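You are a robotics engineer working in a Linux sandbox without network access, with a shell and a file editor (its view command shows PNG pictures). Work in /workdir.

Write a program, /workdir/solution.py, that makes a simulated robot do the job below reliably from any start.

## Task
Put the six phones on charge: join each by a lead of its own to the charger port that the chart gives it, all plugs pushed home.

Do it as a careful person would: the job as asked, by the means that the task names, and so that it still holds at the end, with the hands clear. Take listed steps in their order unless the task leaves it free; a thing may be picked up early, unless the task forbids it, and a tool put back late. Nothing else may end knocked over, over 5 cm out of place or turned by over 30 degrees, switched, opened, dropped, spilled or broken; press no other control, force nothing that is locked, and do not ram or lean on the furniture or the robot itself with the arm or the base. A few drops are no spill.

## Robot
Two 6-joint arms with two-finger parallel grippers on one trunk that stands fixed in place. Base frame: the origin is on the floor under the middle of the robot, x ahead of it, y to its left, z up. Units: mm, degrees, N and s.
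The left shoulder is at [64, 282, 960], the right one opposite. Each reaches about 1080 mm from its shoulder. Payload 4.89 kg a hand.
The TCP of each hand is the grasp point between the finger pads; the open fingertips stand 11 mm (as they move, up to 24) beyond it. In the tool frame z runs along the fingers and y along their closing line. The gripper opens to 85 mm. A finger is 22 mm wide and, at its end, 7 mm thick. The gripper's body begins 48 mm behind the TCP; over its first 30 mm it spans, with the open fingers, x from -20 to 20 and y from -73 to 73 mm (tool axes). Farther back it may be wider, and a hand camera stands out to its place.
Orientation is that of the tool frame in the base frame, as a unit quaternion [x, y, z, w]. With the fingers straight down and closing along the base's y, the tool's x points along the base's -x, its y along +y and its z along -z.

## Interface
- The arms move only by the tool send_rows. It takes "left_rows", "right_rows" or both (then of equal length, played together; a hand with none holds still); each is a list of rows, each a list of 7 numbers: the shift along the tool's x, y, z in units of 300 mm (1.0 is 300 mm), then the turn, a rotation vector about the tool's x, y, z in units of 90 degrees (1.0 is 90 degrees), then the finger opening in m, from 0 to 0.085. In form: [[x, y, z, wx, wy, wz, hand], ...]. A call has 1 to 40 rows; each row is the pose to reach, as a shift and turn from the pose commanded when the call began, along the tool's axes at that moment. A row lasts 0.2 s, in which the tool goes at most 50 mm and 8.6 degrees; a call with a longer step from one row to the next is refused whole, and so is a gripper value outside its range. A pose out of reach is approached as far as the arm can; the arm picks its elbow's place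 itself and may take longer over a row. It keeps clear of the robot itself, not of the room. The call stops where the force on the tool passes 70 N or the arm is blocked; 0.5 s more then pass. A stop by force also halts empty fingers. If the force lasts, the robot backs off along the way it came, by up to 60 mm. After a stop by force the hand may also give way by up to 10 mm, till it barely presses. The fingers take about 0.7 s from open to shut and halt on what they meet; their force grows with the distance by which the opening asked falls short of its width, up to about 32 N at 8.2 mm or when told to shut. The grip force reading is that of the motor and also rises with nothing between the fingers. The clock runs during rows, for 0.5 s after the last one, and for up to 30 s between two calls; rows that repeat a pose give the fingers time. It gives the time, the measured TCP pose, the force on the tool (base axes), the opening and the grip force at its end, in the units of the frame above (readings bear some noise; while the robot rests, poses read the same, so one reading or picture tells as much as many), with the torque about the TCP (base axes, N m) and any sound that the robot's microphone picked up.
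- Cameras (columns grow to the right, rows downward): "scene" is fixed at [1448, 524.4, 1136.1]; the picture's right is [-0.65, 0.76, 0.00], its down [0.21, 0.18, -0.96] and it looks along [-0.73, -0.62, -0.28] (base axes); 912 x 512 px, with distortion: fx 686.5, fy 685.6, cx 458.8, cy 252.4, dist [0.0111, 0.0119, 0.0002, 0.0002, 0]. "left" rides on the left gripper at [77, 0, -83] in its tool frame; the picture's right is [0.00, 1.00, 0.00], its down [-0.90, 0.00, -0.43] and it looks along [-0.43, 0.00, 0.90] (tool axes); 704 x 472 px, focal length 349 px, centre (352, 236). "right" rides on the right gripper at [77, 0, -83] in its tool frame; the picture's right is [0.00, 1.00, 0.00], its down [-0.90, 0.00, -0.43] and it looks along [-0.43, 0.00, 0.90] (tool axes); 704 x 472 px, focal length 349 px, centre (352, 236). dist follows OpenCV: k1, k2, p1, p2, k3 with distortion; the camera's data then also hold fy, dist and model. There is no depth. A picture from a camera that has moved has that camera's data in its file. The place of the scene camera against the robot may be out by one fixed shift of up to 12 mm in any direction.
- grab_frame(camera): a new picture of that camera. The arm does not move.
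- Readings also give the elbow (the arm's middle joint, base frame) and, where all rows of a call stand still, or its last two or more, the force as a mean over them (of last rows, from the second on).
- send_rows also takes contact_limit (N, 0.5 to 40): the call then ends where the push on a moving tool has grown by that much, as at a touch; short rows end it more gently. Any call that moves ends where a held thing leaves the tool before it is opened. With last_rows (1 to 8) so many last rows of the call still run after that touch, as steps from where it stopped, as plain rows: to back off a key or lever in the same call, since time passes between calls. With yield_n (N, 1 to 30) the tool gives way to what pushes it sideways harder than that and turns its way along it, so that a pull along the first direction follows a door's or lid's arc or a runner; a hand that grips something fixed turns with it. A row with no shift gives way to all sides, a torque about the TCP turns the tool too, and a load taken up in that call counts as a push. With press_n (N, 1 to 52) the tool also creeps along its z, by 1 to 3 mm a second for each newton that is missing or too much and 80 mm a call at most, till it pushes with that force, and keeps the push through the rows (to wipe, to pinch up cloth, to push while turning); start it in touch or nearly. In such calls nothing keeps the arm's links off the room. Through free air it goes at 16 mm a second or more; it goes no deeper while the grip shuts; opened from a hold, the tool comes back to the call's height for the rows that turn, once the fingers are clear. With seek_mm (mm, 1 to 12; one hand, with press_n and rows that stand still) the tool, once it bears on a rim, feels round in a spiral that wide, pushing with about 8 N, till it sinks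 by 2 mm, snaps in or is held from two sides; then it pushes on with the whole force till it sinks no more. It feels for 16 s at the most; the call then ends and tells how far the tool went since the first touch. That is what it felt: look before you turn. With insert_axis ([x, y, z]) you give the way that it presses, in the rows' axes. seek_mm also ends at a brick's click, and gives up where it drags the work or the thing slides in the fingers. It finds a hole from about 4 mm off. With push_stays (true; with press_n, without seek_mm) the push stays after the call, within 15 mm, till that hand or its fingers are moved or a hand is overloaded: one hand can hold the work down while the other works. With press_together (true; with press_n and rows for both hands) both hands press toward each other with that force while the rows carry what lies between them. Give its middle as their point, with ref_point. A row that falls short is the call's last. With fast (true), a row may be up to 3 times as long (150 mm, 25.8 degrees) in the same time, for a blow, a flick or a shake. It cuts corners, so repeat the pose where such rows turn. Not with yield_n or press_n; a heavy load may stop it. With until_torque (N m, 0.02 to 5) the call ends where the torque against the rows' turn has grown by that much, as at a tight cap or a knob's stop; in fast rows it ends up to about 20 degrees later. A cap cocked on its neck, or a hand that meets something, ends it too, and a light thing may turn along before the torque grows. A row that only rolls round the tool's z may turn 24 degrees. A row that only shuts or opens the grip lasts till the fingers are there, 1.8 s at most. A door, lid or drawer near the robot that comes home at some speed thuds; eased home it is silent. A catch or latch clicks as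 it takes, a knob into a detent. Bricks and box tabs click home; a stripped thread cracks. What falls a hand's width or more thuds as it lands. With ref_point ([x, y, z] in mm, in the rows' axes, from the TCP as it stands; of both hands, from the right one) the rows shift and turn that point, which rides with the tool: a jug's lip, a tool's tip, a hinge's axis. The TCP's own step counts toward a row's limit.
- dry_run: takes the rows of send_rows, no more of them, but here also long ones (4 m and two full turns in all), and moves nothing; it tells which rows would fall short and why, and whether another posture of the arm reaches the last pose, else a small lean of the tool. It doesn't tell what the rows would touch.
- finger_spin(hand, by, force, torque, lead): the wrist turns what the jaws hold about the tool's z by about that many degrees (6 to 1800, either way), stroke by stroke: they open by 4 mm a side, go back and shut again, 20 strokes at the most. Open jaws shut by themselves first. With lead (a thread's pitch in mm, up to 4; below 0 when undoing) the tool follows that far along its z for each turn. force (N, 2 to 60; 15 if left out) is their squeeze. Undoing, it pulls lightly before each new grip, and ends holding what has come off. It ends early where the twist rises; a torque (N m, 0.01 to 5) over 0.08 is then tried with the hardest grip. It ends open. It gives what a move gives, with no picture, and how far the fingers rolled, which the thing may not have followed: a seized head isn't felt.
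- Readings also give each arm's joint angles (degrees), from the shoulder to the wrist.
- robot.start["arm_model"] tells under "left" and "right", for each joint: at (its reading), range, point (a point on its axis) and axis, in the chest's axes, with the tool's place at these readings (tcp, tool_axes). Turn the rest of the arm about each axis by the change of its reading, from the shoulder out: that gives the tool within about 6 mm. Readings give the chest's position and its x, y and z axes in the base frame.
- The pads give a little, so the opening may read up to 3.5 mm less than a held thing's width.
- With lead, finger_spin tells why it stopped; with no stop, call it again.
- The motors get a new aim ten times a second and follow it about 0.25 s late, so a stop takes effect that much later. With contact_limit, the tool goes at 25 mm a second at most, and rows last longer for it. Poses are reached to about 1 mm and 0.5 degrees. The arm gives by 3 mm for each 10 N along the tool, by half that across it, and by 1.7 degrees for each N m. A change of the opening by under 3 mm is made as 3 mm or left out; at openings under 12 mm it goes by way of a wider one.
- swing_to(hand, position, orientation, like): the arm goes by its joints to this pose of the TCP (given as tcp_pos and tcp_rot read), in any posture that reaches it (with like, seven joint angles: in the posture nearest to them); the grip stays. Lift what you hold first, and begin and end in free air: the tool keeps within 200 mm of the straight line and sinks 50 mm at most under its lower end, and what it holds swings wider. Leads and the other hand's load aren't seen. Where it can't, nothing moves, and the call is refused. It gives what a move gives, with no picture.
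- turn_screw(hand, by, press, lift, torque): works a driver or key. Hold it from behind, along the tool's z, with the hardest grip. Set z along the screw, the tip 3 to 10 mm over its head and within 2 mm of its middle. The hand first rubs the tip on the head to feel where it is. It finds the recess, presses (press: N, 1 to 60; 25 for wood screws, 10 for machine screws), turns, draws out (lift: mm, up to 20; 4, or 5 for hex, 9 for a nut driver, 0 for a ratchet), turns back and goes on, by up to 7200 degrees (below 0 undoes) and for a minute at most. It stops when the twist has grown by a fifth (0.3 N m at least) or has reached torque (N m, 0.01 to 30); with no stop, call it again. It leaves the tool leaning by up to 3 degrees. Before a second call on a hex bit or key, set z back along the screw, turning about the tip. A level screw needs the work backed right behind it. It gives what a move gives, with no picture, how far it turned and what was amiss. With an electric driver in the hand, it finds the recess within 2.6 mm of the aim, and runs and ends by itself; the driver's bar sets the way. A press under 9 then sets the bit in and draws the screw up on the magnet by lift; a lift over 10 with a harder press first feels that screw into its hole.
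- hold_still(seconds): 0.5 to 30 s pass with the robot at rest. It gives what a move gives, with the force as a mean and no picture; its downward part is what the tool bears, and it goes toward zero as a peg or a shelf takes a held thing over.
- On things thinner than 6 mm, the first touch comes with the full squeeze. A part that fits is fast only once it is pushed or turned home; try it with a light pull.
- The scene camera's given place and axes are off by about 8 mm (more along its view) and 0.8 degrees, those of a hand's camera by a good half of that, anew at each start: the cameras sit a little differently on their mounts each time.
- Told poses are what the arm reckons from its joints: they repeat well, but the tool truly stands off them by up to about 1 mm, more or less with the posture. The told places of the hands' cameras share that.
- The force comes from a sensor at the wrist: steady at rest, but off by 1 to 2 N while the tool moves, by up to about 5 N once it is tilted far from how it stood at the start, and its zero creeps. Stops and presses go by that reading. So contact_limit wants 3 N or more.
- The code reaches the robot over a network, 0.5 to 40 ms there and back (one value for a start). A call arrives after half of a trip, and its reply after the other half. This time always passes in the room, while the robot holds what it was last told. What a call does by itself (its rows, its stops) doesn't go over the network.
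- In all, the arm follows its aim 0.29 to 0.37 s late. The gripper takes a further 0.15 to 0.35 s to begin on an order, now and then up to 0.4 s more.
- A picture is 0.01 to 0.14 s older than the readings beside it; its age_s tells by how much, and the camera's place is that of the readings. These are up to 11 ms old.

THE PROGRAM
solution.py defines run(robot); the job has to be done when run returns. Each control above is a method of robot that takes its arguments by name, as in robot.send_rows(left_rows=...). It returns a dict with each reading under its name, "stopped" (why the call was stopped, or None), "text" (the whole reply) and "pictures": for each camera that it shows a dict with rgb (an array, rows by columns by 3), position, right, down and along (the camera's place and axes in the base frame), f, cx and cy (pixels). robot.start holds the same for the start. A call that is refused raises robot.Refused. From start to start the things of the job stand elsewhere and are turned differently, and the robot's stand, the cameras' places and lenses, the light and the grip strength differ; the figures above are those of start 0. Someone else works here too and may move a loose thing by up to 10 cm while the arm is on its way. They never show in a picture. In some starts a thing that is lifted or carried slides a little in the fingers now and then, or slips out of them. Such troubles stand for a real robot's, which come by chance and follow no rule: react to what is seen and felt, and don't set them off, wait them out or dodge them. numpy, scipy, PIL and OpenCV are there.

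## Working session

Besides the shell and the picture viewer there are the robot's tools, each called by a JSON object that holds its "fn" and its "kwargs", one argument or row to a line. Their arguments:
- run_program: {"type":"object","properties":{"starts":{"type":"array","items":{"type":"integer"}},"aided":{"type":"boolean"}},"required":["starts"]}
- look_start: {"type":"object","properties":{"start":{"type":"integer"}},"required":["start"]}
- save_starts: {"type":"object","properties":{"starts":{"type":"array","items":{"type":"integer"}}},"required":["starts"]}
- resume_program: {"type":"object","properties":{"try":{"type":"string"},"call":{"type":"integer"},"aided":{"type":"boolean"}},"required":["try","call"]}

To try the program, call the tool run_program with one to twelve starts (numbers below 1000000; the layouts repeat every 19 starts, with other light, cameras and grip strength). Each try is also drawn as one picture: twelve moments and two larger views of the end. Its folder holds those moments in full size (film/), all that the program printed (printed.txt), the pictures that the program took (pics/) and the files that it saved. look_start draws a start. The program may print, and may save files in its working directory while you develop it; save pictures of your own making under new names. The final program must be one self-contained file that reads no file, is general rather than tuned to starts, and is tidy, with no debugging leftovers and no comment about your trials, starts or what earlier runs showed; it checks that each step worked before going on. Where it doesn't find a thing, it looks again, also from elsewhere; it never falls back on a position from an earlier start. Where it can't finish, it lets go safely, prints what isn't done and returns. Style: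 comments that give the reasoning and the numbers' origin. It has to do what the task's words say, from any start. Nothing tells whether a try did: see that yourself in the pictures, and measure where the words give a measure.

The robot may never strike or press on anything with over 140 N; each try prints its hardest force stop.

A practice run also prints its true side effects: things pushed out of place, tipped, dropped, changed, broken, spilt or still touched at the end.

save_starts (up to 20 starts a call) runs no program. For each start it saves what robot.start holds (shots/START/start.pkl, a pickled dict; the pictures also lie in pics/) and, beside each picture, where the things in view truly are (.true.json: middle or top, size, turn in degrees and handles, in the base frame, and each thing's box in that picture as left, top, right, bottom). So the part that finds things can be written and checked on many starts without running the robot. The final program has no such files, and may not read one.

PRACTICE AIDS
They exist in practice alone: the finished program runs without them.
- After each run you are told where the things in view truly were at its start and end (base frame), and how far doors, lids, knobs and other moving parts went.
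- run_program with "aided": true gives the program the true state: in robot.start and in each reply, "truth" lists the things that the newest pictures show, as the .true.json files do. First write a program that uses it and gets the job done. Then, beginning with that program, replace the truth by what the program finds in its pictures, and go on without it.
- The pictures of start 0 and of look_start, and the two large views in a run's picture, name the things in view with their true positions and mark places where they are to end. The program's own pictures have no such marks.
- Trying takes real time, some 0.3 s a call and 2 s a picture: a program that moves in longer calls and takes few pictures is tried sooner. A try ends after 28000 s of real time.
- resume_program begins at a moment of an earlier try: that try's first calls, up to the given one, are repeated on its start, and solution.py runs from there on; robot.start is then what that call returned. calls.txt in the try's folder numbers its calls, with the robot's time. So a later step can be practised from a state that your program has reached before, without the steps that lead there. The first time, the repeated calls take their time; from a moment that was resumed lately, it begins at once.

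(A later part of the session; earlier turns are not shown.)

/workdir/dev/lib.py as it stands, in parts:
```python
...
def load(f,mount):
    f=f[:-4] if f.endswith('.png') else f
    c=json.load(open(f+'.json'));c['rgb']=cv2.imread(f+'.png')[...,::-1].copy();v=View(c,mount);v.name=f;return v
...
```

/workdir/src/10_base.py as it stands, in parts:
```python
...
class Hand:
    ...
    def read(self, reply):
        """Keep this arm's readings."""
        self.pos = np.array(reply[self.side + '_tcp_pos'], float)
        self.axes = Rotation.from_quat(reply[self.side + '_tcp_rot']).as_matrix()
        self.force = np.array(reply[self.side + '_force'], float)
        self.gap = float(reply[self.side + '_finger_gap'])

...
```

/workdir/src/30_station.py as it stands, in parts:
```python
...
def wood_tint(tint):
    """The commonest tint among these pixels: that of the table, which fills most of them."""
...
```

View /workdir/tmp/m.png

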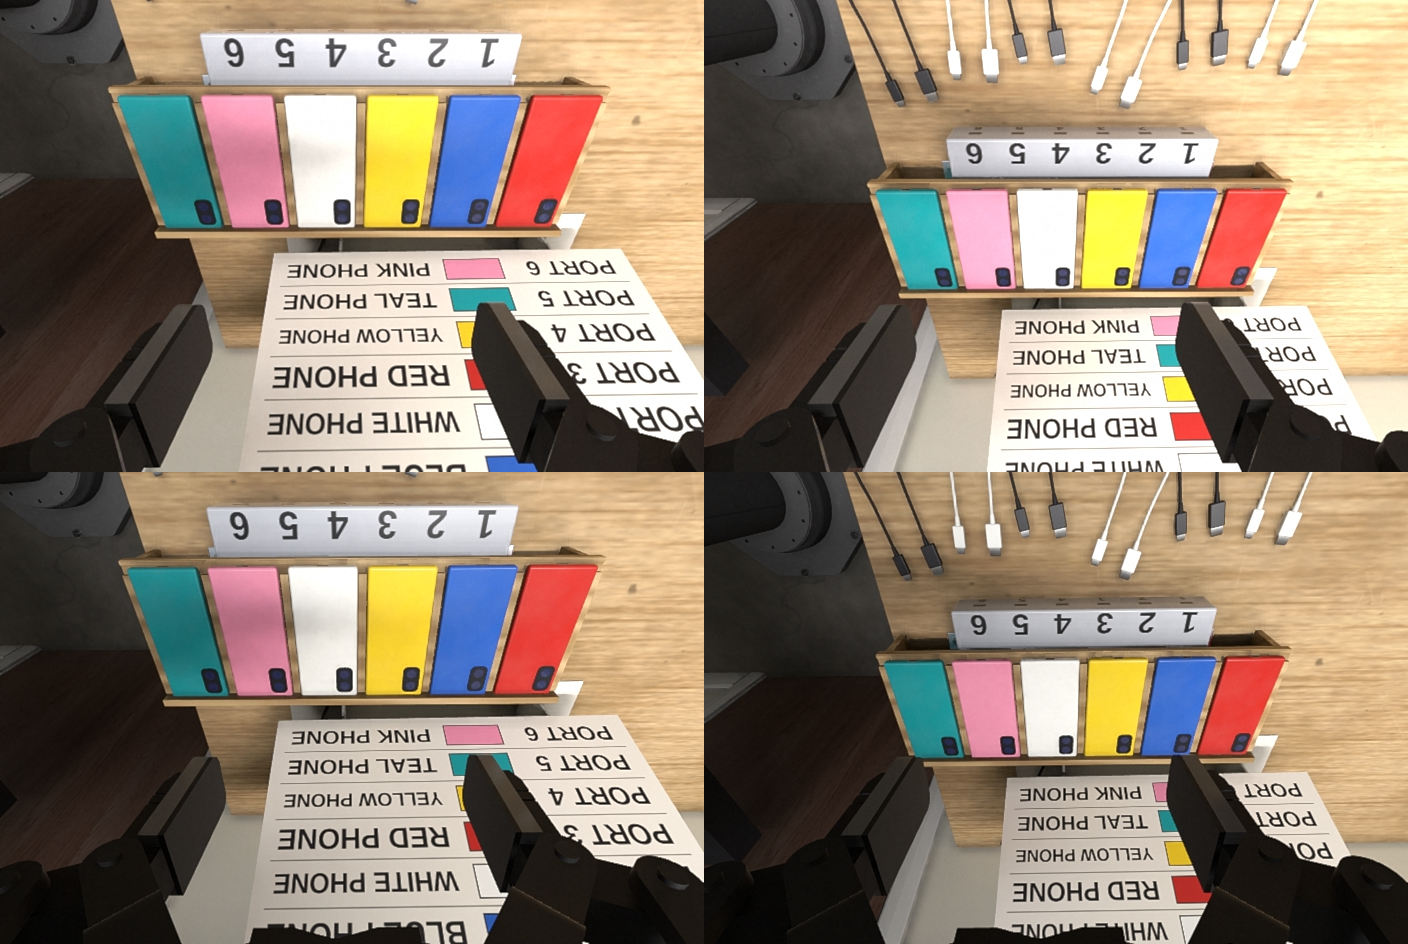

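```bash
cd /workdir; ls; wc -l src/*.py; cat dev/build.sh; cat src/30_station.py
```

```text
__pycache__
dev
pics
runs
shots
solution.py
src
start0
tmp
   193 src/10_base.py
   114 src/20_camera.py
   142 src/30_station.py
   109 src/35_chart.py
   408 src/40_plugs.py
   177 src/50_survey.py
   753 src/60_skills.py
   528 src/70_job.py
  2424 total
cd /workdir
if [ "$1" = final ]; then cat src/*.py | grep -v '#D$' > solution.py; else cat src/*.py dev/debug.py $1 > solution.py; fi
python -m py_compile solution.py

# -------------------------------------------------------------------------------- the station

# The furniture, measured with the calibrated camera.  Heights count from the table top, and
# "ahead" from the line of the phones' front ends toward the leads.
PHONE_PITCH, PHONE_WIDTH, PHONE_LENGTH, PHONE_BOTTOM, PHONE_TOP = 78.0, 66.5, 146.0, 66.0, 75.0
SOCKET_SIZE, SOCKET_HEIGHT = (9.6, 3.8), 70.0
PORT_PITCH, PORT_SIZE, PORT_HEIGHT = 48.0, (13.4, 5.6), 27.0
CHARGER_AHEAD, CHARGER_LENGTH, CHARGER_TOP = 48.0, 298.0, 44.0
AXIS_DROP = 0.9  # a seated plug bears no load this far under the middle of the dark opening
USUAL_TABLE = 740.0  # a work table's height: for the first rough look, until it is measured


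def unlikeness(tint, other):
    """How far tints differ from another in colour, whatever their brightness."""
    return np.hypot(*np.moveaxis(tint[..., 1:] - other[1:], -1, 0))


def wood_tint(tint):
    """The commonest tint among these pixels: that of the table, which fills most of them."""
    tint = tint.reshape(-1, 3)
    wood = np.median(tint, 0)
    for reach in (0.3, 0.15, 0.1):
        near = unlikeness(tint, wood) < reach
        wood = np.median(tint[near], 0) if near.any() else wood
    return wood


def find_rack(view, table):
    """Middle of the phones' front line and the heading in which their sockets face, or None.

    Seen from above, the rack is a comb: six bars that are not wood, with wood between them.
    """
    step = 2.0
    below = np.append(view.pos[:2], table + PHONE_TOP)
    columns, rows = np.arange(-400, 400, step), np.arange(-400, 160, step)
    comb = np.zeros((int(PHONE_LENGTH / step) + 7, int(6 * PHONE_PITCH / step) + 1), np.float32)
    across = (np.arange(comb.shape[1]) * step) % PHONE_PITCH - PHONE_PITCH / 2
    bars = abs(across) < PHONE_WIDTH / 2
    comb[3:-4, bars] = 1
    comb = np.where(comb > 0, 1 / comb.sum(), -1 / (comb == 0).sum()).astype(np.float32)
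    best = (0.25, None)  # half of what a rack in plain view scores
    wood = None
    for heading in np.arange(70.0, 110.5, 1.0):
        places = grid(below, direction(heading - 90), direction(heading), columns, rows)
        seen = view.sample(places, view.clear_of_open_fingers()) > 250
        tint = tints(view.sample(places))
        wood = wood_tint(tint[seen]) if wood is None else wood
        foreign = np.clip(unlikeness(tint, wood) / 0.3, 0, 1)
        scores = cv2.matchTemplate(np.where(seen, foreign, 0.5).astype(np.float32), comb,
                                   cv2.TM_CCORR)
        _, score, _, (column, row) = cv2.minMaxLoc(scores)
        if score > best[0]:
            best = (score, (places[row + comb.shape[0] - 4, column + comb.shape[1] // 2], heading))
    log('rack', best)  #D
    return best[1]


def find_hole(views, guess, heading, size, reach):
    """Middle of the dark opening of this size on an upright face near `guess`, and its contrast.

    Each picture is laid onto trial faces.  Only on the true one do they all show, at the same
    place, a box that is darker than each of its four borders.  `reach` bounds the search across,
    ahead and up.
    """
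    step, border = 0.25, 1.5
    across, ahead = direction(heading - 90), direction(heading)
    width, height, rim = (int(round(length / step)) | 1 for length in (*size, border))
    aside, above = (width + rim) // 2, (height + rim) // 2
    pad_x, pad_z = aside + rim, above + rim
    columns = np.arange(-int(reach[0] / step) - pad_x, int(reach[0] / step) + pad_x + 1) * step
    rows = np.arange(-int(reach[2] / step) - pad_z, int(reach[2] / step) + pad_z + 1) * step
    maps = [np.log(view.rgb.max(2).astype(np.float32) + 4) for view in views]
    best = (guess, 0.0)
    for depth in np.arange(-reach[1], reach[1] + step, step) if views else ():
        places = grid(guess + depth * ahead, across, UP, columns, rows)
        total = 0
        for view, brightness in zip(views, maps):
            face = view.sample(places, brightness)
            box, upright, level = (cv2.blur(face, shape) for shape in
                                   ((width, height), (rim, height), (width, rim)))
            borders = np.array([np.roll(upright, aside, 1), np.roll(upright, -aside, 1),
                                np.roll(level, above, 0), np.roll(level, -above, 0)])
            total = total + (borders.mean(0) + borders.min(0)) / 2 - box
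        total = total[pad_z:-pad_z, pad_x:-pad_x] / len(views)
        _, contrast, _, (column, row) = cv2.minMaxLoc(total)
        if contrast > best[1]:
            best = (places[row + pad_z, column + pad_x], contrast)
    return best


def good_views(views, point, heading):
    """Those of the views that show an opening here from its front, and at over a pixel a mm."""
    chosen = []
    for view in views:
        sight = view.pos - point
        column, row = view.project(point).round().astype(int)
        rows, columns = view.rgb.shape[:2]
        distance = np.linalg.norm(sight)
        if (distance < 290 and sight @ direction(heading) > 0.4 * distance
                and 25 < column < columns - 25 and 15 < row < rows - 15
                and view.clear_of_open_fingers()[row + 5, column]):
            chosen.append(view)
    return chosen


class Station:
    """Charger and rack.  The origin is on the table, under the middle of the charger's face."""

    def __init__(self, origin, heading):
        self.origin, self.heading = np.asarray(origin, float), heading
        self.across, self.ahead = direction(heading - 90), direction(heading)
        self.cast = 1.0  # red over blue of a white thing in this camera's pictures

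    @property
    def table(self):
        return self.origin[2]

    def at(self, across, ahead, height=0.0):
        """The place so far along the charger away from the robot, before it, and over the table."""
        return self.origin + across * self.across + ahead * self.ahead + height * UP

    def local(self, points):
        """The reverse of `at`."""
        return (np.asarray(points) - self.origin) @ np.column_stack([self.across, self.ahead, UP])

    def holds(self, points, margin=0.0):
        """Which of the points lie within `margin` of the charger, or of the rack with its phones.
        The shelf stands out 5 mm from under the phones, and 13 mm beside them."""
        across, ahead, height = np.moveaxis(self.local(points), -1, 0)
        charger = ((abs(across) < CHARGER_LENGTH / 2 + margin) & (ahead < margin)
                   & (height < CHARGER_TOP + margin))
        rack = ((abs(across) < 3 * PHONE_PITCH + 7 + margin) & (ahead < 5 - CHARGER_AHEAD + margin)
                & (height < PHONE_TOP + margin))
        return charger | rack

    def hides(self, eye, places):
        """Which of these places on the table the furniture hides from that eye."""
        rise = (eye - places) / (eye[2] - places[..., 2:])
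        heights = (0, 20, 39, 55, 71)  # over the places; they meet the tops of charger and phones
        return np.any([self.holds(places + height * rise, 2.0) for height in heights], 0)
```

```bash
cd /workdir; cat tmp/t30.py; ls runs | tail -30
```

```text
exec(open('/workdir/tmp/t6.py').read().split("if __name__")[0])
from multiprocessing import Pool
import os,inspect
LOG[0]=open('/dev/null','w'); cv2.setNumThreads(1)
src=open('/workdir/src/30_station.py').read()
fn=src[src.index('def find_rack'):src.index('def find_hole')].replace('best = (0.25, None)','best = (-1, None)').replace('return best[1]','return best, wood').replace('def find_rack','def fr')
exec(fn)
def one(run):
    files=sorted(glob.glob('/workdir/runs/%s/pics/*_right.png'%run),key=lambda f:int(f.split('/')[-1].split('_')[0]))
    files=[f for f in files if not f.endswith('000_right.png')]
    v=load(files[0],np.zeros(6)); (s,b),w=fr(v,740.)
    return run,s,b[0].round(),b[1],np.round(w*100),files[0]
runs=sorted(os.path.basename(d) for d in glob.glob('/workdir/runs/0[34]*') if os.path.basename(d)[:3] in ('035','037','038','039','041','042','043','044','047','048'))
with Pool(4) as p: R=p.map(one,runs)
for r in sorted(R,key=lambda r:r[1])[:14]: print(r[0],'%.2f'%r[1],*r[2:])
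print(len(R),np.percentile([r[1] for r in R],[10,50,90])*100)
044_start320
044_start321
044_start322
044_start323
045_start322
046_start322
047_start3012
047_start3013
047_start3014
047_start3015
047_start3016
047_start3017
047_start3018
047_start3019
047_start3020
047_start3021
047_start3022
047_start3023
048_start380
048_start381
048_start383
048_start384
048_start386
048_start388
048_start390
048_start391
048_start395
048_start398
048_start399
048_start407
```

```bash
cd /workdir; cat src/50_survey.py; grep -n "wood_tint\|def tints" -r src; sed -n 1,30p tmp/t6.py
```

```text
# --------------------------------------------------------------------------------- the survey

class Hole:
    """A port or a phone's socket: the middle of its opening, and the kind of plug that it takes."""

    def __init__(self, name, kind, place):
        self.name, self.kind, self.place = name, kind, place
        self.partner = None  # the hole that the chart joins it to
        self.end = None  # the end of a lead that sits in it
        self.contrast = 0.0  # of a socket's opening, when it was last seen
        self.doubtful = False  # whether it has to be measured again


class Surveyor:
    """Looks at the workplace with the right hand's camera, and keeps what it has measured."""

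    # Stands for the survey.  The hand is turned about each of its axes for the calibration; the
    # second and third stand face the chart, and the last three the openings.
    STANDS = np.array([(70, 0, 210, 45, 0, 15), (50, 0, 230, 5, -45, 0), (-70, 0, 230, 20, -45, 0),
                       (-100, 20, 200, -40, 0, -15), (-120, -10, 122, 0, -35, 0),
                       (0, -10, 122, 0, -35, 0), (115, -10, 125, 0, -35, 0)])

    def __init__(self, robot):
        self.robot, self.hand = robot, Hand(robot, 'right')
        self.mount = np.zeros(6)
        self.station = self.chart = None
        self.holes = []

    def look_from(self, pos, heading, pitch=0.0, roll=0.0):
        """A picture with the open hand at this pose."""
        # The rows at rest let the fingers open and the arm stand still before the picture.
        dwell = 1 if self.hand.opening > 80 else 3
        axes = self.hand.leaned(pos, hand_frame(heading, pitch, roll))
        # A picture tells where it was taken, so it does no harm if the arm falls a little short.
        self.hand.move(leg(pos, axes, 85, dwell=dwell), within=25)
        return self.picture()

    def picture(self):
        """A picture from where the hand is."""
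        reply = self.robot.grab_frame(camera='right')
        self.truth = reply.get('truth') or []  #D
        log('  picture', self.robot.n)  #D
        return View(reply['pictures']['right'], self.mount)

    def look_around(self, stands):
        """Pictures from stands given as across, ahead, height, turn, pitch and roll."""
        station = self.station
        return [self.look_from(station.at(*stand[:3]), station.heading + stand[3], *stand[4:])
                for stand in stands]

    def find_station(self):
        """Find the rack from above, and return that picture.

        From 350 mm over the table the camera takes in most of what the right hand can reach.
        """
        # The left hand makes room.  The right one turns close to the trunk, away from the board.
        Hand(self.robot, 'left').move(leg([520, 460, 1100]))
        self.hand.move(leg([min(self.hand.pos[0], 540), self.hand.pos[1], 1100]),
                       leg([560, -130, 1100], hand_frame(135)))
        for x, y in ((780, -130), (760, -30), (700, 100)):
            view = self.look_from(np.array([x, y, 1090.0]), 90, -10)
            if self.place_station(view):
                return view
        raise Trouble('the rack with the phones is not to be seen')

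    def place_station(self, view):
        """Set the station roughly by the rack; tell whether this picture shows it."""
        rack = find_rack(view, USUAL_TABLE)
        if rack:
            middle, heading = rack
            origin = middle + CHARGER_AHEAD * direction(heading) - PHONE_TOP * UP
            self.station = Station(origin, heading)
        return bool(rack)

    def measure_ports(self, views):
        """Set the station by the row of its six ports."""
        station = self.station
        offsets = (np.arange(6) - 2.5) * PORT_PITCH
        guesses = [station.at(offset, 0, PORT_HEIGHT) for offset in offsets]
        found = [find_hole(good_views(views, guess, station.heading), guess, station.heading,
                           PORT_SIZE, (6, 7, 5)) for guess in guesses]
        log('ports', [(station.local(place), round(contrast, 2)) for place, contrast in found])  #D
        # A port in plain view has twice this contrast, or more.
        clear = np.array([contrast > 0.35 for _, contrast in found])
        if clear.sum() < 4:
            raise Trouble("the charger's ports are not clearly seen")
        places = np.array([place for place, _ in found])[clear]
        run, middle = np.polyfit(offsets[clear], places, 1)
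        self.station = Station(middle - PORT_HEIGHT * UP, heading_of(run) + 90)
        log('station', self.station.origin, self.station.heading)  #D

    def measure_socket(self, socket, views):
        """Seek a socket at the shelf's height, and tell whether these pictures show it.

        The phones lie loose, so each has to be sought by itself.  A black cable may look like a
        socket too, but not as clearly as the socket did.
        """
        heading, guess = self.station.heading, socket.place + AXIS_DROP * UP
        place, contrast = find_hole(good_views(views, guess, heading), guess, heading,
                                    SOCKET_SIZE, (12, 6, 0))
        log('socket', self.station.local(place), round(contrast, 2), 'was', self.station.local(guess), round(socket.contrast, 2))  #D
        seen = contrast > max(0.2, 0.7 * socket.contrast)
        if seen:
            socket.place[:2], socket.contrast = place[:2], contrast
        return seen

    def measure_again(self, socket):
        """Look at a socket from close by, as its phone may have been nudged."""
        across = min(self.station.local(socket.place)[0], 115)  # as far as the arm reaches
        stands = [(across + aside, -10, 135, 0, -35, 0) for aside in (-70, 0)]
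        self.measure_socket(socket, self.look_around(stands))
        socket.doubtful = False

    def feel_height(self):
        """Touch the charger's top between two numbers: the hand's own reckoning of heights is up
        to 1 mm off, and the fingers have to stop just short of the table."""
        station, hand = self.station, self.hand
        top = station.at(0, -18, CHARGER_TOP + FINGER_LENGTH)
        hand.move(leg(top + 60 * UP, hand_frame(station.heading), 0, dwell=2),
                  leg(top + 5 * UP, dwell=2))
        hand.travel(leg(top - 5 * UP, step=1.5), contact_limit=4)
        error = hand.pos[2] - top[2]
        log('felt', error)  #D
        hand.move(leg(top + 60 * UP))
        if abs(error) > 3.5:
            raise Trouble("the charger's top is not felt where it was seen")
        station.origin[2] += error

    def read_chart(self, views, phones):
        """The phones' places in the rack in the order of the chart's rows."""
        others = (self.look_around([(across, 0, 240, 0, -45, 0)])[0] for across in (20, 90, -60))
        for view in itertools.chain(views, others):
            reading = self.chart.read(view, phones)
            if reading:
                order, paper = reading
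                self.station.cast = paper[0] / paper[2]
                return order
        raise Trouble('the chart cannot be read')

    def measure(self, above, views):
        """Measure the station's holes in these pictures, and pair them as the chart says."""
        features = calibrate([above] + views, self.mount)
        self.place_station(above)
        self.measure_ports([above] + views)
        station = self.station
        self.chart = Chart(features, station)
        sockets = [Hole('phone %d from the robot' % (slot + 1), SMALL, station.at(
            (slot - 2.5) * PHONE_PITCH, -CHARGER_AHEAD, SOCKET_HEIGHT - AXIS_DROP))
            for slot in range(6)]
        for socket in sockets:
            socket.doubtful = not self.measure_socket(socket, views)
        order = self.read_chart(views[1:3], phone_colours(above, station))
        self.feel_height()
        for socket in sockets:
            socket.place[2] = station.table + SOCKET_HEIGHT - AXIS_DROP
        slots = range(6) if first_port_is_nearest(above, station) else range(5, -1, -1)
        ports = [Hole('port %d' % (row + 1), WIDE,
                      station.at((slot - 2.5) * PORT_PITCH, 0, PORT_HEIGHT - AXIS_DROP))
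                 for row, slot in enumerate(slots)]
        # The chart lists the ports from 1 to 6, top down.
        for port, slot in zip(ports, order):
            port.partner, sockets[slot].partner = sockets[slot], port
        self.holes = ports + sockets

    def survey(self):
        """Find and measure the station.  What is not made out is looked at from other stands."""
        above = self.find_station()
        for farther in (0, 12, 24):
            stands = self.STANDS + np.array([-farther, farther, farther, 0, 0, 0])
            try:
                return self.measure(above, self.look_around(stands))
            except FAILURES as failure:
                log('SURVEY', failure)  #D
                last = failure
        raise last
src/30_station.py:19:def wood_tint(tint):
src/30_station.py:48:        wood = wood_tint(tint[seen]) if wood is None else wood
src/20_camera.py:58:def tints(rgb):
src/40_plugs.py:123:        wood = wood_tint(tint[self.seen[::4, ::4]])
exec(open('/workdir/dev/off.py').read()); exec(open('/workdir/dev/debug.py').read())
import time
start=pickle.load(open('/workdir/shots/0/start.pkl','rb'))
class R: pass
def job_at(run,n):
    r=R(); r.start=start; r.Refused=ValueError; j=Job(Counting(r)); restore(j,'/workdir/runs/%s/state_%03d.pkl'%(run,n)); return j
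LOG[0]=sys.stdout
if __name__=='__main__':
  run='034_start46'
  for n,pics,xy in [(133,(141,143),(895,14)),(163,(171,173),(891,1)),(223,(231,233),(874,-4)),(279,(287,289),(885,-5)),(335,(339,341),(888,-9))]:
    j=job_at(run,n); views=[load(pic(run,c),j.mount) for c in range(n+2,pics[0],2)]
    it=iter(views); j.look_around=lambda stands:[next(it) for _ in stands]; LOG[0]=open('/dev/null','w'); j.overview()
    end=min(j.loose(),key=lambda e:np.linalg.norm(e.plug.middle[:2]-xy)); it2=iter([load(pic(run,c),j.mount) for c in pics]); j.look_from=lambda *a:next(it2); j.truth=[]
    tops=j.look_at(end); LOG[0]=sys.stdout
    t=time.time(); others=[o for o in j.ends if o is not end]; g=j.plan_grasp(end.plug,[0,5,10,15],others,PLAIN); t1=time.time(); g2=j.plan_grasp(end.plug,[0,5,10,15],others,PLAIN,shove=True)
    print(n,end.plug,end.twin.plug,g and (g.turn,g.pitch,g.roll),g2 and (g2.turn,g2.pitch,g2.roll),'%.1f %.1f'%(t1-t,time.time()-t1))
    if g2: j.way_in(end,g2.pos+9*UP,g2.axes,tops,g2)
  j=job_at('034_start66',394); j.all_truth=[]
  j.look_around=lambda stands:[load(pic('034_start66',c),j.mount) for c in (415,396,376)]
  t=time.time(); print(j.inspect(),time.time()-t)
```

```bash
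cd /workdir; cat src/20_camera.py
```

```text
# --------------------------------------------------------------------------------- the camera

class View:
    """One picture of the hand camera; `mount` is the shared correction of that camera's place."""

    def __init__(self, picture, mount):
        self.rgb = np.ascontiguousarray(picture['rgb'][..., :3])
        left, _, right = np.linalg.svd(np.column_stack(
            [picture['right'], picture['down'], picture['along']]))
        self.told_axes, self.told_pos = left @ right, np.array(picture['position'], float)
        self.focal = picture['f']
        # The told centre counts from the picture's corner, OpenCV from the first pixel's middle.
        self.centre = np.array([picture['cx'], picture['cy']]) - 0.5
        self.mount = mount

    @property
    def pos(self):
        return self.told_pos + self.told_axes @ self.mount[:3]

    @property
    def axes(self):
        return self.told_axes @ Rotation.from_rotvec(self.mount[3:]).as_matrix()

    def project(self, points):
        """The pixels at which these places show."""
        seen = (np.asarray(points, float) - self.pos) @ self.axes
        return self.focal * seen[..., :2] / np.maximum(seen[..., 2:], 1e-3) + self.centre

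    def rays(self, pixels):
        """The directions in which these pixels look."""
        flat = (np.asarray(pixels, float) - self.centre) / self.focal
        rays = np.concatenate([flat, np.ones_like(flat[..., :1])], -1) @ self.axes.T
        return rays / np.linalg.norm(rays, axis=-1, keepdims=True)

    def clear_of_open_fingers(self):
        """Mask of the pixels that the open fingers leave free.  They show under row 275, on
        either side of the columns 255 to 450."""
        mask = np.full(self.rgb.shape[:2], 255, np.uint8)
        corners = [[0, 385], [120, 350], [180, 270], [524, 270], [584, 350], [704, 385],
                   [704, 472], [0, 472]]
        cv2.fillPoly(mask, [np.array(corners)], 0)
        mask[:, 255:450] = 255
        return mask

    def sample(self, points, image=None):
        """The picture (or a map made from it) as it shows on this grid of places."""
        image = self.rgb.astype(np.float32) if image is None else image
        return cv2.remap(image, self.project(points).astype(np.float32), None, cv2.INTER_LINEAR)


def grid(origin, across, along, columns, rows):
    """Places origin + column * across + row * along, as an array of rows by columns by 3."""
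    return (np.asarray(origin, float) + np.asarray(columns)[None, :, None] * across
            + np.asarray(rows)[:, None, None] * along)


def tints(rgb):
    """Log brightness, blueness and greenness.  Shade changes only the first of them."""
    red, green, blue = np.moveaxis(np.log(np.asarray(rgb, np.float32) + 6.0), -1, 0)
    return np.stack([(red + green + blue) / 3, blue - red, green - (red + blue) / 2], -1)


def calibrate(views, mount):
    """Correct `mount` in place, and return the places of the features that it was fitted to.

    The camera sits several mm off its told place, but a plug must meet its port within 1 mm.
    Two sight lines to the same feature must cross; with the hand turned differently between the
    pictures, that is true for only one shift and turn of the camera on its mount.
    """
    # The low contrast threshold lets the grain of the wood count too.
    sift = cv2.SIFT_create(1500, 3, 0.012, 10, 1.6, True)
    features = [sift.detectAndCompute(cv2.cvtColor(view.rgb, cv2.COLOR_RGB2GRAY),
                                      view.clear_of_open_fingers()) for view in views]
    pairs = []
    for a, b in itertools.combinations(range(len(views)), 2):
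        (points_a, marks_a), (points_b, marks_b) = features[a], features[b]
        if min(len(points_a), len(points_b)) >= 2:
            pairs += [[a, *points_a[best.queryIdx].pt, b, *points_b[best.trainIdx].pt]
                      for best, second in cv2.BFMatcher().knnMatch(marks_a, marks_b, k=2)
                      if best.distance < 0.78 * second.distance]
    pairs = np.array(pairs).reshape(-1, 6)

    def sight_lines(sightings):
        origins, rays = np.empty((len(sightings), 3)), np.empty((len(sightings), 3))
        for index, view in enumerate(views):
            own = sightings[:, 0] == index
            origins[own], rays[own] = view.pos, view.rays(sightings[own, 1:])
        return origins, rays

    def misses(trial, chosen):
        """By how many pixels each pair of sight lines fails to cross."""
        mount[:] = trial
        (from_a, ray_a), (from_b, ray_b) = sight_lines(chosen[:, :3]), sight_lines(chosen[:, 3:])
        across_a, across_b = np.cross(from_b - from_a, ray_a), np.cross(from_b - from_a, ray_b)
        spread = np.sqrt((across_a ** 2 + across_b ** 2).sum(1)) + 1e-9
        return views[0].focal * (across_a * ray_b).sum(1) / spread

    # 8 mm and 1 degree on the mount can make 20 pixels; false matches drop out as the fit narrows.
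    mount[:] = 0
    for limit in (20.0, 6.0, 2.5, 1.2):
        kept = pairs[abs(misses(mount.copy(), pairs)) < limit]
        if len(kept) < 60:
            raise Trouble('the pictures share too few features to calibrate the camera')
        mount[:] = least_squares(misses, mount.copy(), args=(kept,), loss='cauchy',
                                 f_scale=limit / 4, x_scale=[1, 1, 1, 0.003, 0.003, 0.003]).x
    log('calibration', len(pairs), len(kept), mount[:3], np.degrees(mount[3:]) * 10, 'median px %.2f' % np.median(abs(misses(mount.copy(), kept))))  #D
    (from_a, ray_a), (from_b, ray_b) = sight_lines(kept[:, :3]), sight_lines(kept[:, 3:])
    normal = np.cross(ray_a, ray_b)
    square = (normal ** 2).sum(1)
    depth = (np.cross(from_b - from_a, ray_b) * normal).sum(1) / (square + 1e-12)
    # Sight lines less than 15 degrees apart tell little of the depth.
    return (from_a + depth[:, None] * ray_a)[square > np.sin(np.radians(15)) ** 2]
```

```bash
cd /workdir; cp src/30_station.py tmp/30_station_before.py
python - <<'E'
p='/workdir/src/30_station.py'
s=open(p).read()
old="""        wood = wood_tint(tint[seen]) if wood is None else wood
"""
new="""        if wood is None:
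            # The chart's paper may fill as much of the view as the table; wood is the yellower.
            wood = wood_tint(tint[seen & (tint[..., 1] <= np.median(tint[seen][:, 1]))])
"""
assert old in s
open(p,'w').write(s.replace(old,new))
E
sed -i 's/^print(len(R).*/&\nimport pickle; pickle.dump(R,open(sys.argv[1],"wb"))/' tmp/t30.py
time python tmp/t30.py tmp/r_new.pkl | cut -c1-130
cp src/30_station.py tmp/30_station_after.py; cp tmp/30_station_before.py src/30_station.py; python tmp/t30.py tmp/r_old.pkl | cut -c1-130; cp tmp/30_station_after.py src/30_station.py
python - <<'E'
import pickle,numpy as np
a=pickle.load(open('/workdir/tmp/r_old.pkl','rb')); b=pickle.load(open('/workdir/tmp/r_new.pkl','rb'))
for x,y in zip(a,b):
    if abs(x[2]-y[2]).max()>0 or x[3]!=y[3] or abs(x[1]-y[1])>0.05: print(x[0],'%.2f %.2f'%(x[1],y[1]),x[2],y[2],x[3],y[3],x[4],y[4])
E
```

```text
048_start395 0.45 [ 797. -127.  815.] 90.0 [501. -59.   5.] /workdir/runs/048_start395/pics/005_right.png
043_start315 0.45 [ 789. -129.  815.] 90.0 [485. -42.   3.] /workdir/runs/043_start315/pics/005_right.png
044_start315 0.45 [ 789. -129.  815.] 90.0 [485. -42.   3.] /workdir/runs/044_start315/pics/005_right.png
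035_start111 0.46 [ 798. -128.  815.] 89.0 [495. -43.   6.] /workdir/runs/035_start111/pics/005_right.png
038_start215 0.46 [ 798. -177.  815.] 90.0 [490. -46.   5.] /workdir/runs/038_start215/pics/005_right.png
037_start190 0.47 [ 793. -128.  815.] 90.0 [485. -42.   6.] /workdir/runs/037_start190/pics/005_right.png
047_start3022 0.47 [ 792. -174.  815.] 89.0 [495. -44.   5.] /workdir/runs/047_start3022/pics/005_right.png
035_start46 0.47 [ 794. -127.  815.] 90.0 [498. -45.   6.] /workdir/runs/035_start46/pics/005_right.png
037_start207 0.47 [ 797. -123.  815.] 90.0 [484. -46.   7.] /workdir/runs/037_start207/pics/005_right.png
035_start151 0.48 [ 800. -132.  815.] 90.0 [508. -52.   6.] /workdir/runs/035_start151/pics/005_right.png
047_start3013 0.49 [ 793. -122.  815.] 90.0 [502. -47.   5.] /workdir/runs/047_start3013/pics/005_right.png
048_start384 0.49 [ 798. -222.  815.] 90.0 [490. -33.   4.] /workdir/runs/048_start384/pics/005_right.png
038_start219 0.49 [ 798. -118.  815.] 90.0 [504. -40.   4.] /workdir/runs/038_start219/pics/005_right.png
042_start3005 0.50 [ 799. -132.  815.] 90.0 [511. -44.   4.] /workdir/runs/042_start3005/pics/005_right.png
84 [47.5 55.5 58.9]
048_start391 0.14 [ 878. -160.  815.] 91.0 [540. -12.   1.] /workdir/runs/048_start391/pics/005_right.png
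047_start3013 0.17 [ 791. -138.  815.] 90.0 [412. -25.   3.] /workdir/runs/047_start3013/pics/005_right.png
048_start395 0.45 [ 797. -127.  815.] 90.0 [502. -58.   5.] /workdir/runs/048_start395/pics/005_right.png
043_start315 0.45 [ 789. -129.  815.] 90.0 [486. -42.   3.] /workdir/runs/043_start315/pics/005_right.png
044_start315 0.45 [ 789. -129.  815.] 90.0 [486. -42.   3.] /workdir/runs/044_start315/pics/005_right.png
035_start111 0.46 [ 798. -128.  815.] 89.0 [496. -43.   6.] /workdir/runs/035_start111/pics/005_right.png
038_start215 0.46 [ 798. -177.  815.] 90.0 [490. -46.   5.] /workdir/runs/038_start215/pics/005_right.png
037_start190 0.47 [ 793. -128.  815.] 90.0 [485. -41.   6.] /workdir/runs/037_start190/pics/005_right.png
047_start3022 0.47 [ 792. -174.  815.] 89.0 [495. -44.   5.] /workdir/runs/047_start3022/pics/005_right.png
035_start46 0.47 [ 794. -127.  815.] 90.0 [498. -45.   6.] /workdir/runs/035_start46/pics/005_right.png
037_start207 0.47 [ 797. -123.  815.] 90.0 [484. -46.   7.] /workdir/runs/037_start207/pics/005_right.png
035_start151 0.48 [ 800. -132.  815.] 90.0 [508. -52.   6.] /workdir/runs/035_start151/pics/005_right.png
048_start384 0.49 [ 798. -222.  815.] 90.0 [491. -32.   4.] /workdir/runs/048_start384/pics/005_right.png
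038_start219 0.49 [ 798. -118.  815.] 90.0 [504. -40.   4.] /workdir/runs/038_start219/pics/005_right.png
84 [47.  55.5 58.9]
047_start3013 0.17 0.49 [ 791. -138.  815.] [ 793. -122.  815.] 90.0 90.0 [412. -25.   3.] [502. -47.   5.]
048_start391 0.14 0.56 [ 878. -160.  815.] [ 788. -121.  815.] 91.0 90.0 [540. -12.   1.] [512. -48.   5.]
real	0m27.776s
user	0m44.234s
sys	0m9.789s
```

```bash
cd /workdir; sh dev/build.sh final; awk 'length>100' solution.py | wc -l; grep -n "log(\|#D\|truth\|open(" solution.py | grep -v "np.log"; wc -l solution.py; cp solution.py tmp/final_v13.py; rm -rf dev/src_v13; cp -r src dev/src_v13; python -m pyflakes solution.py 2>/dev/null | head
```

```text
0
2371 solution.py
```

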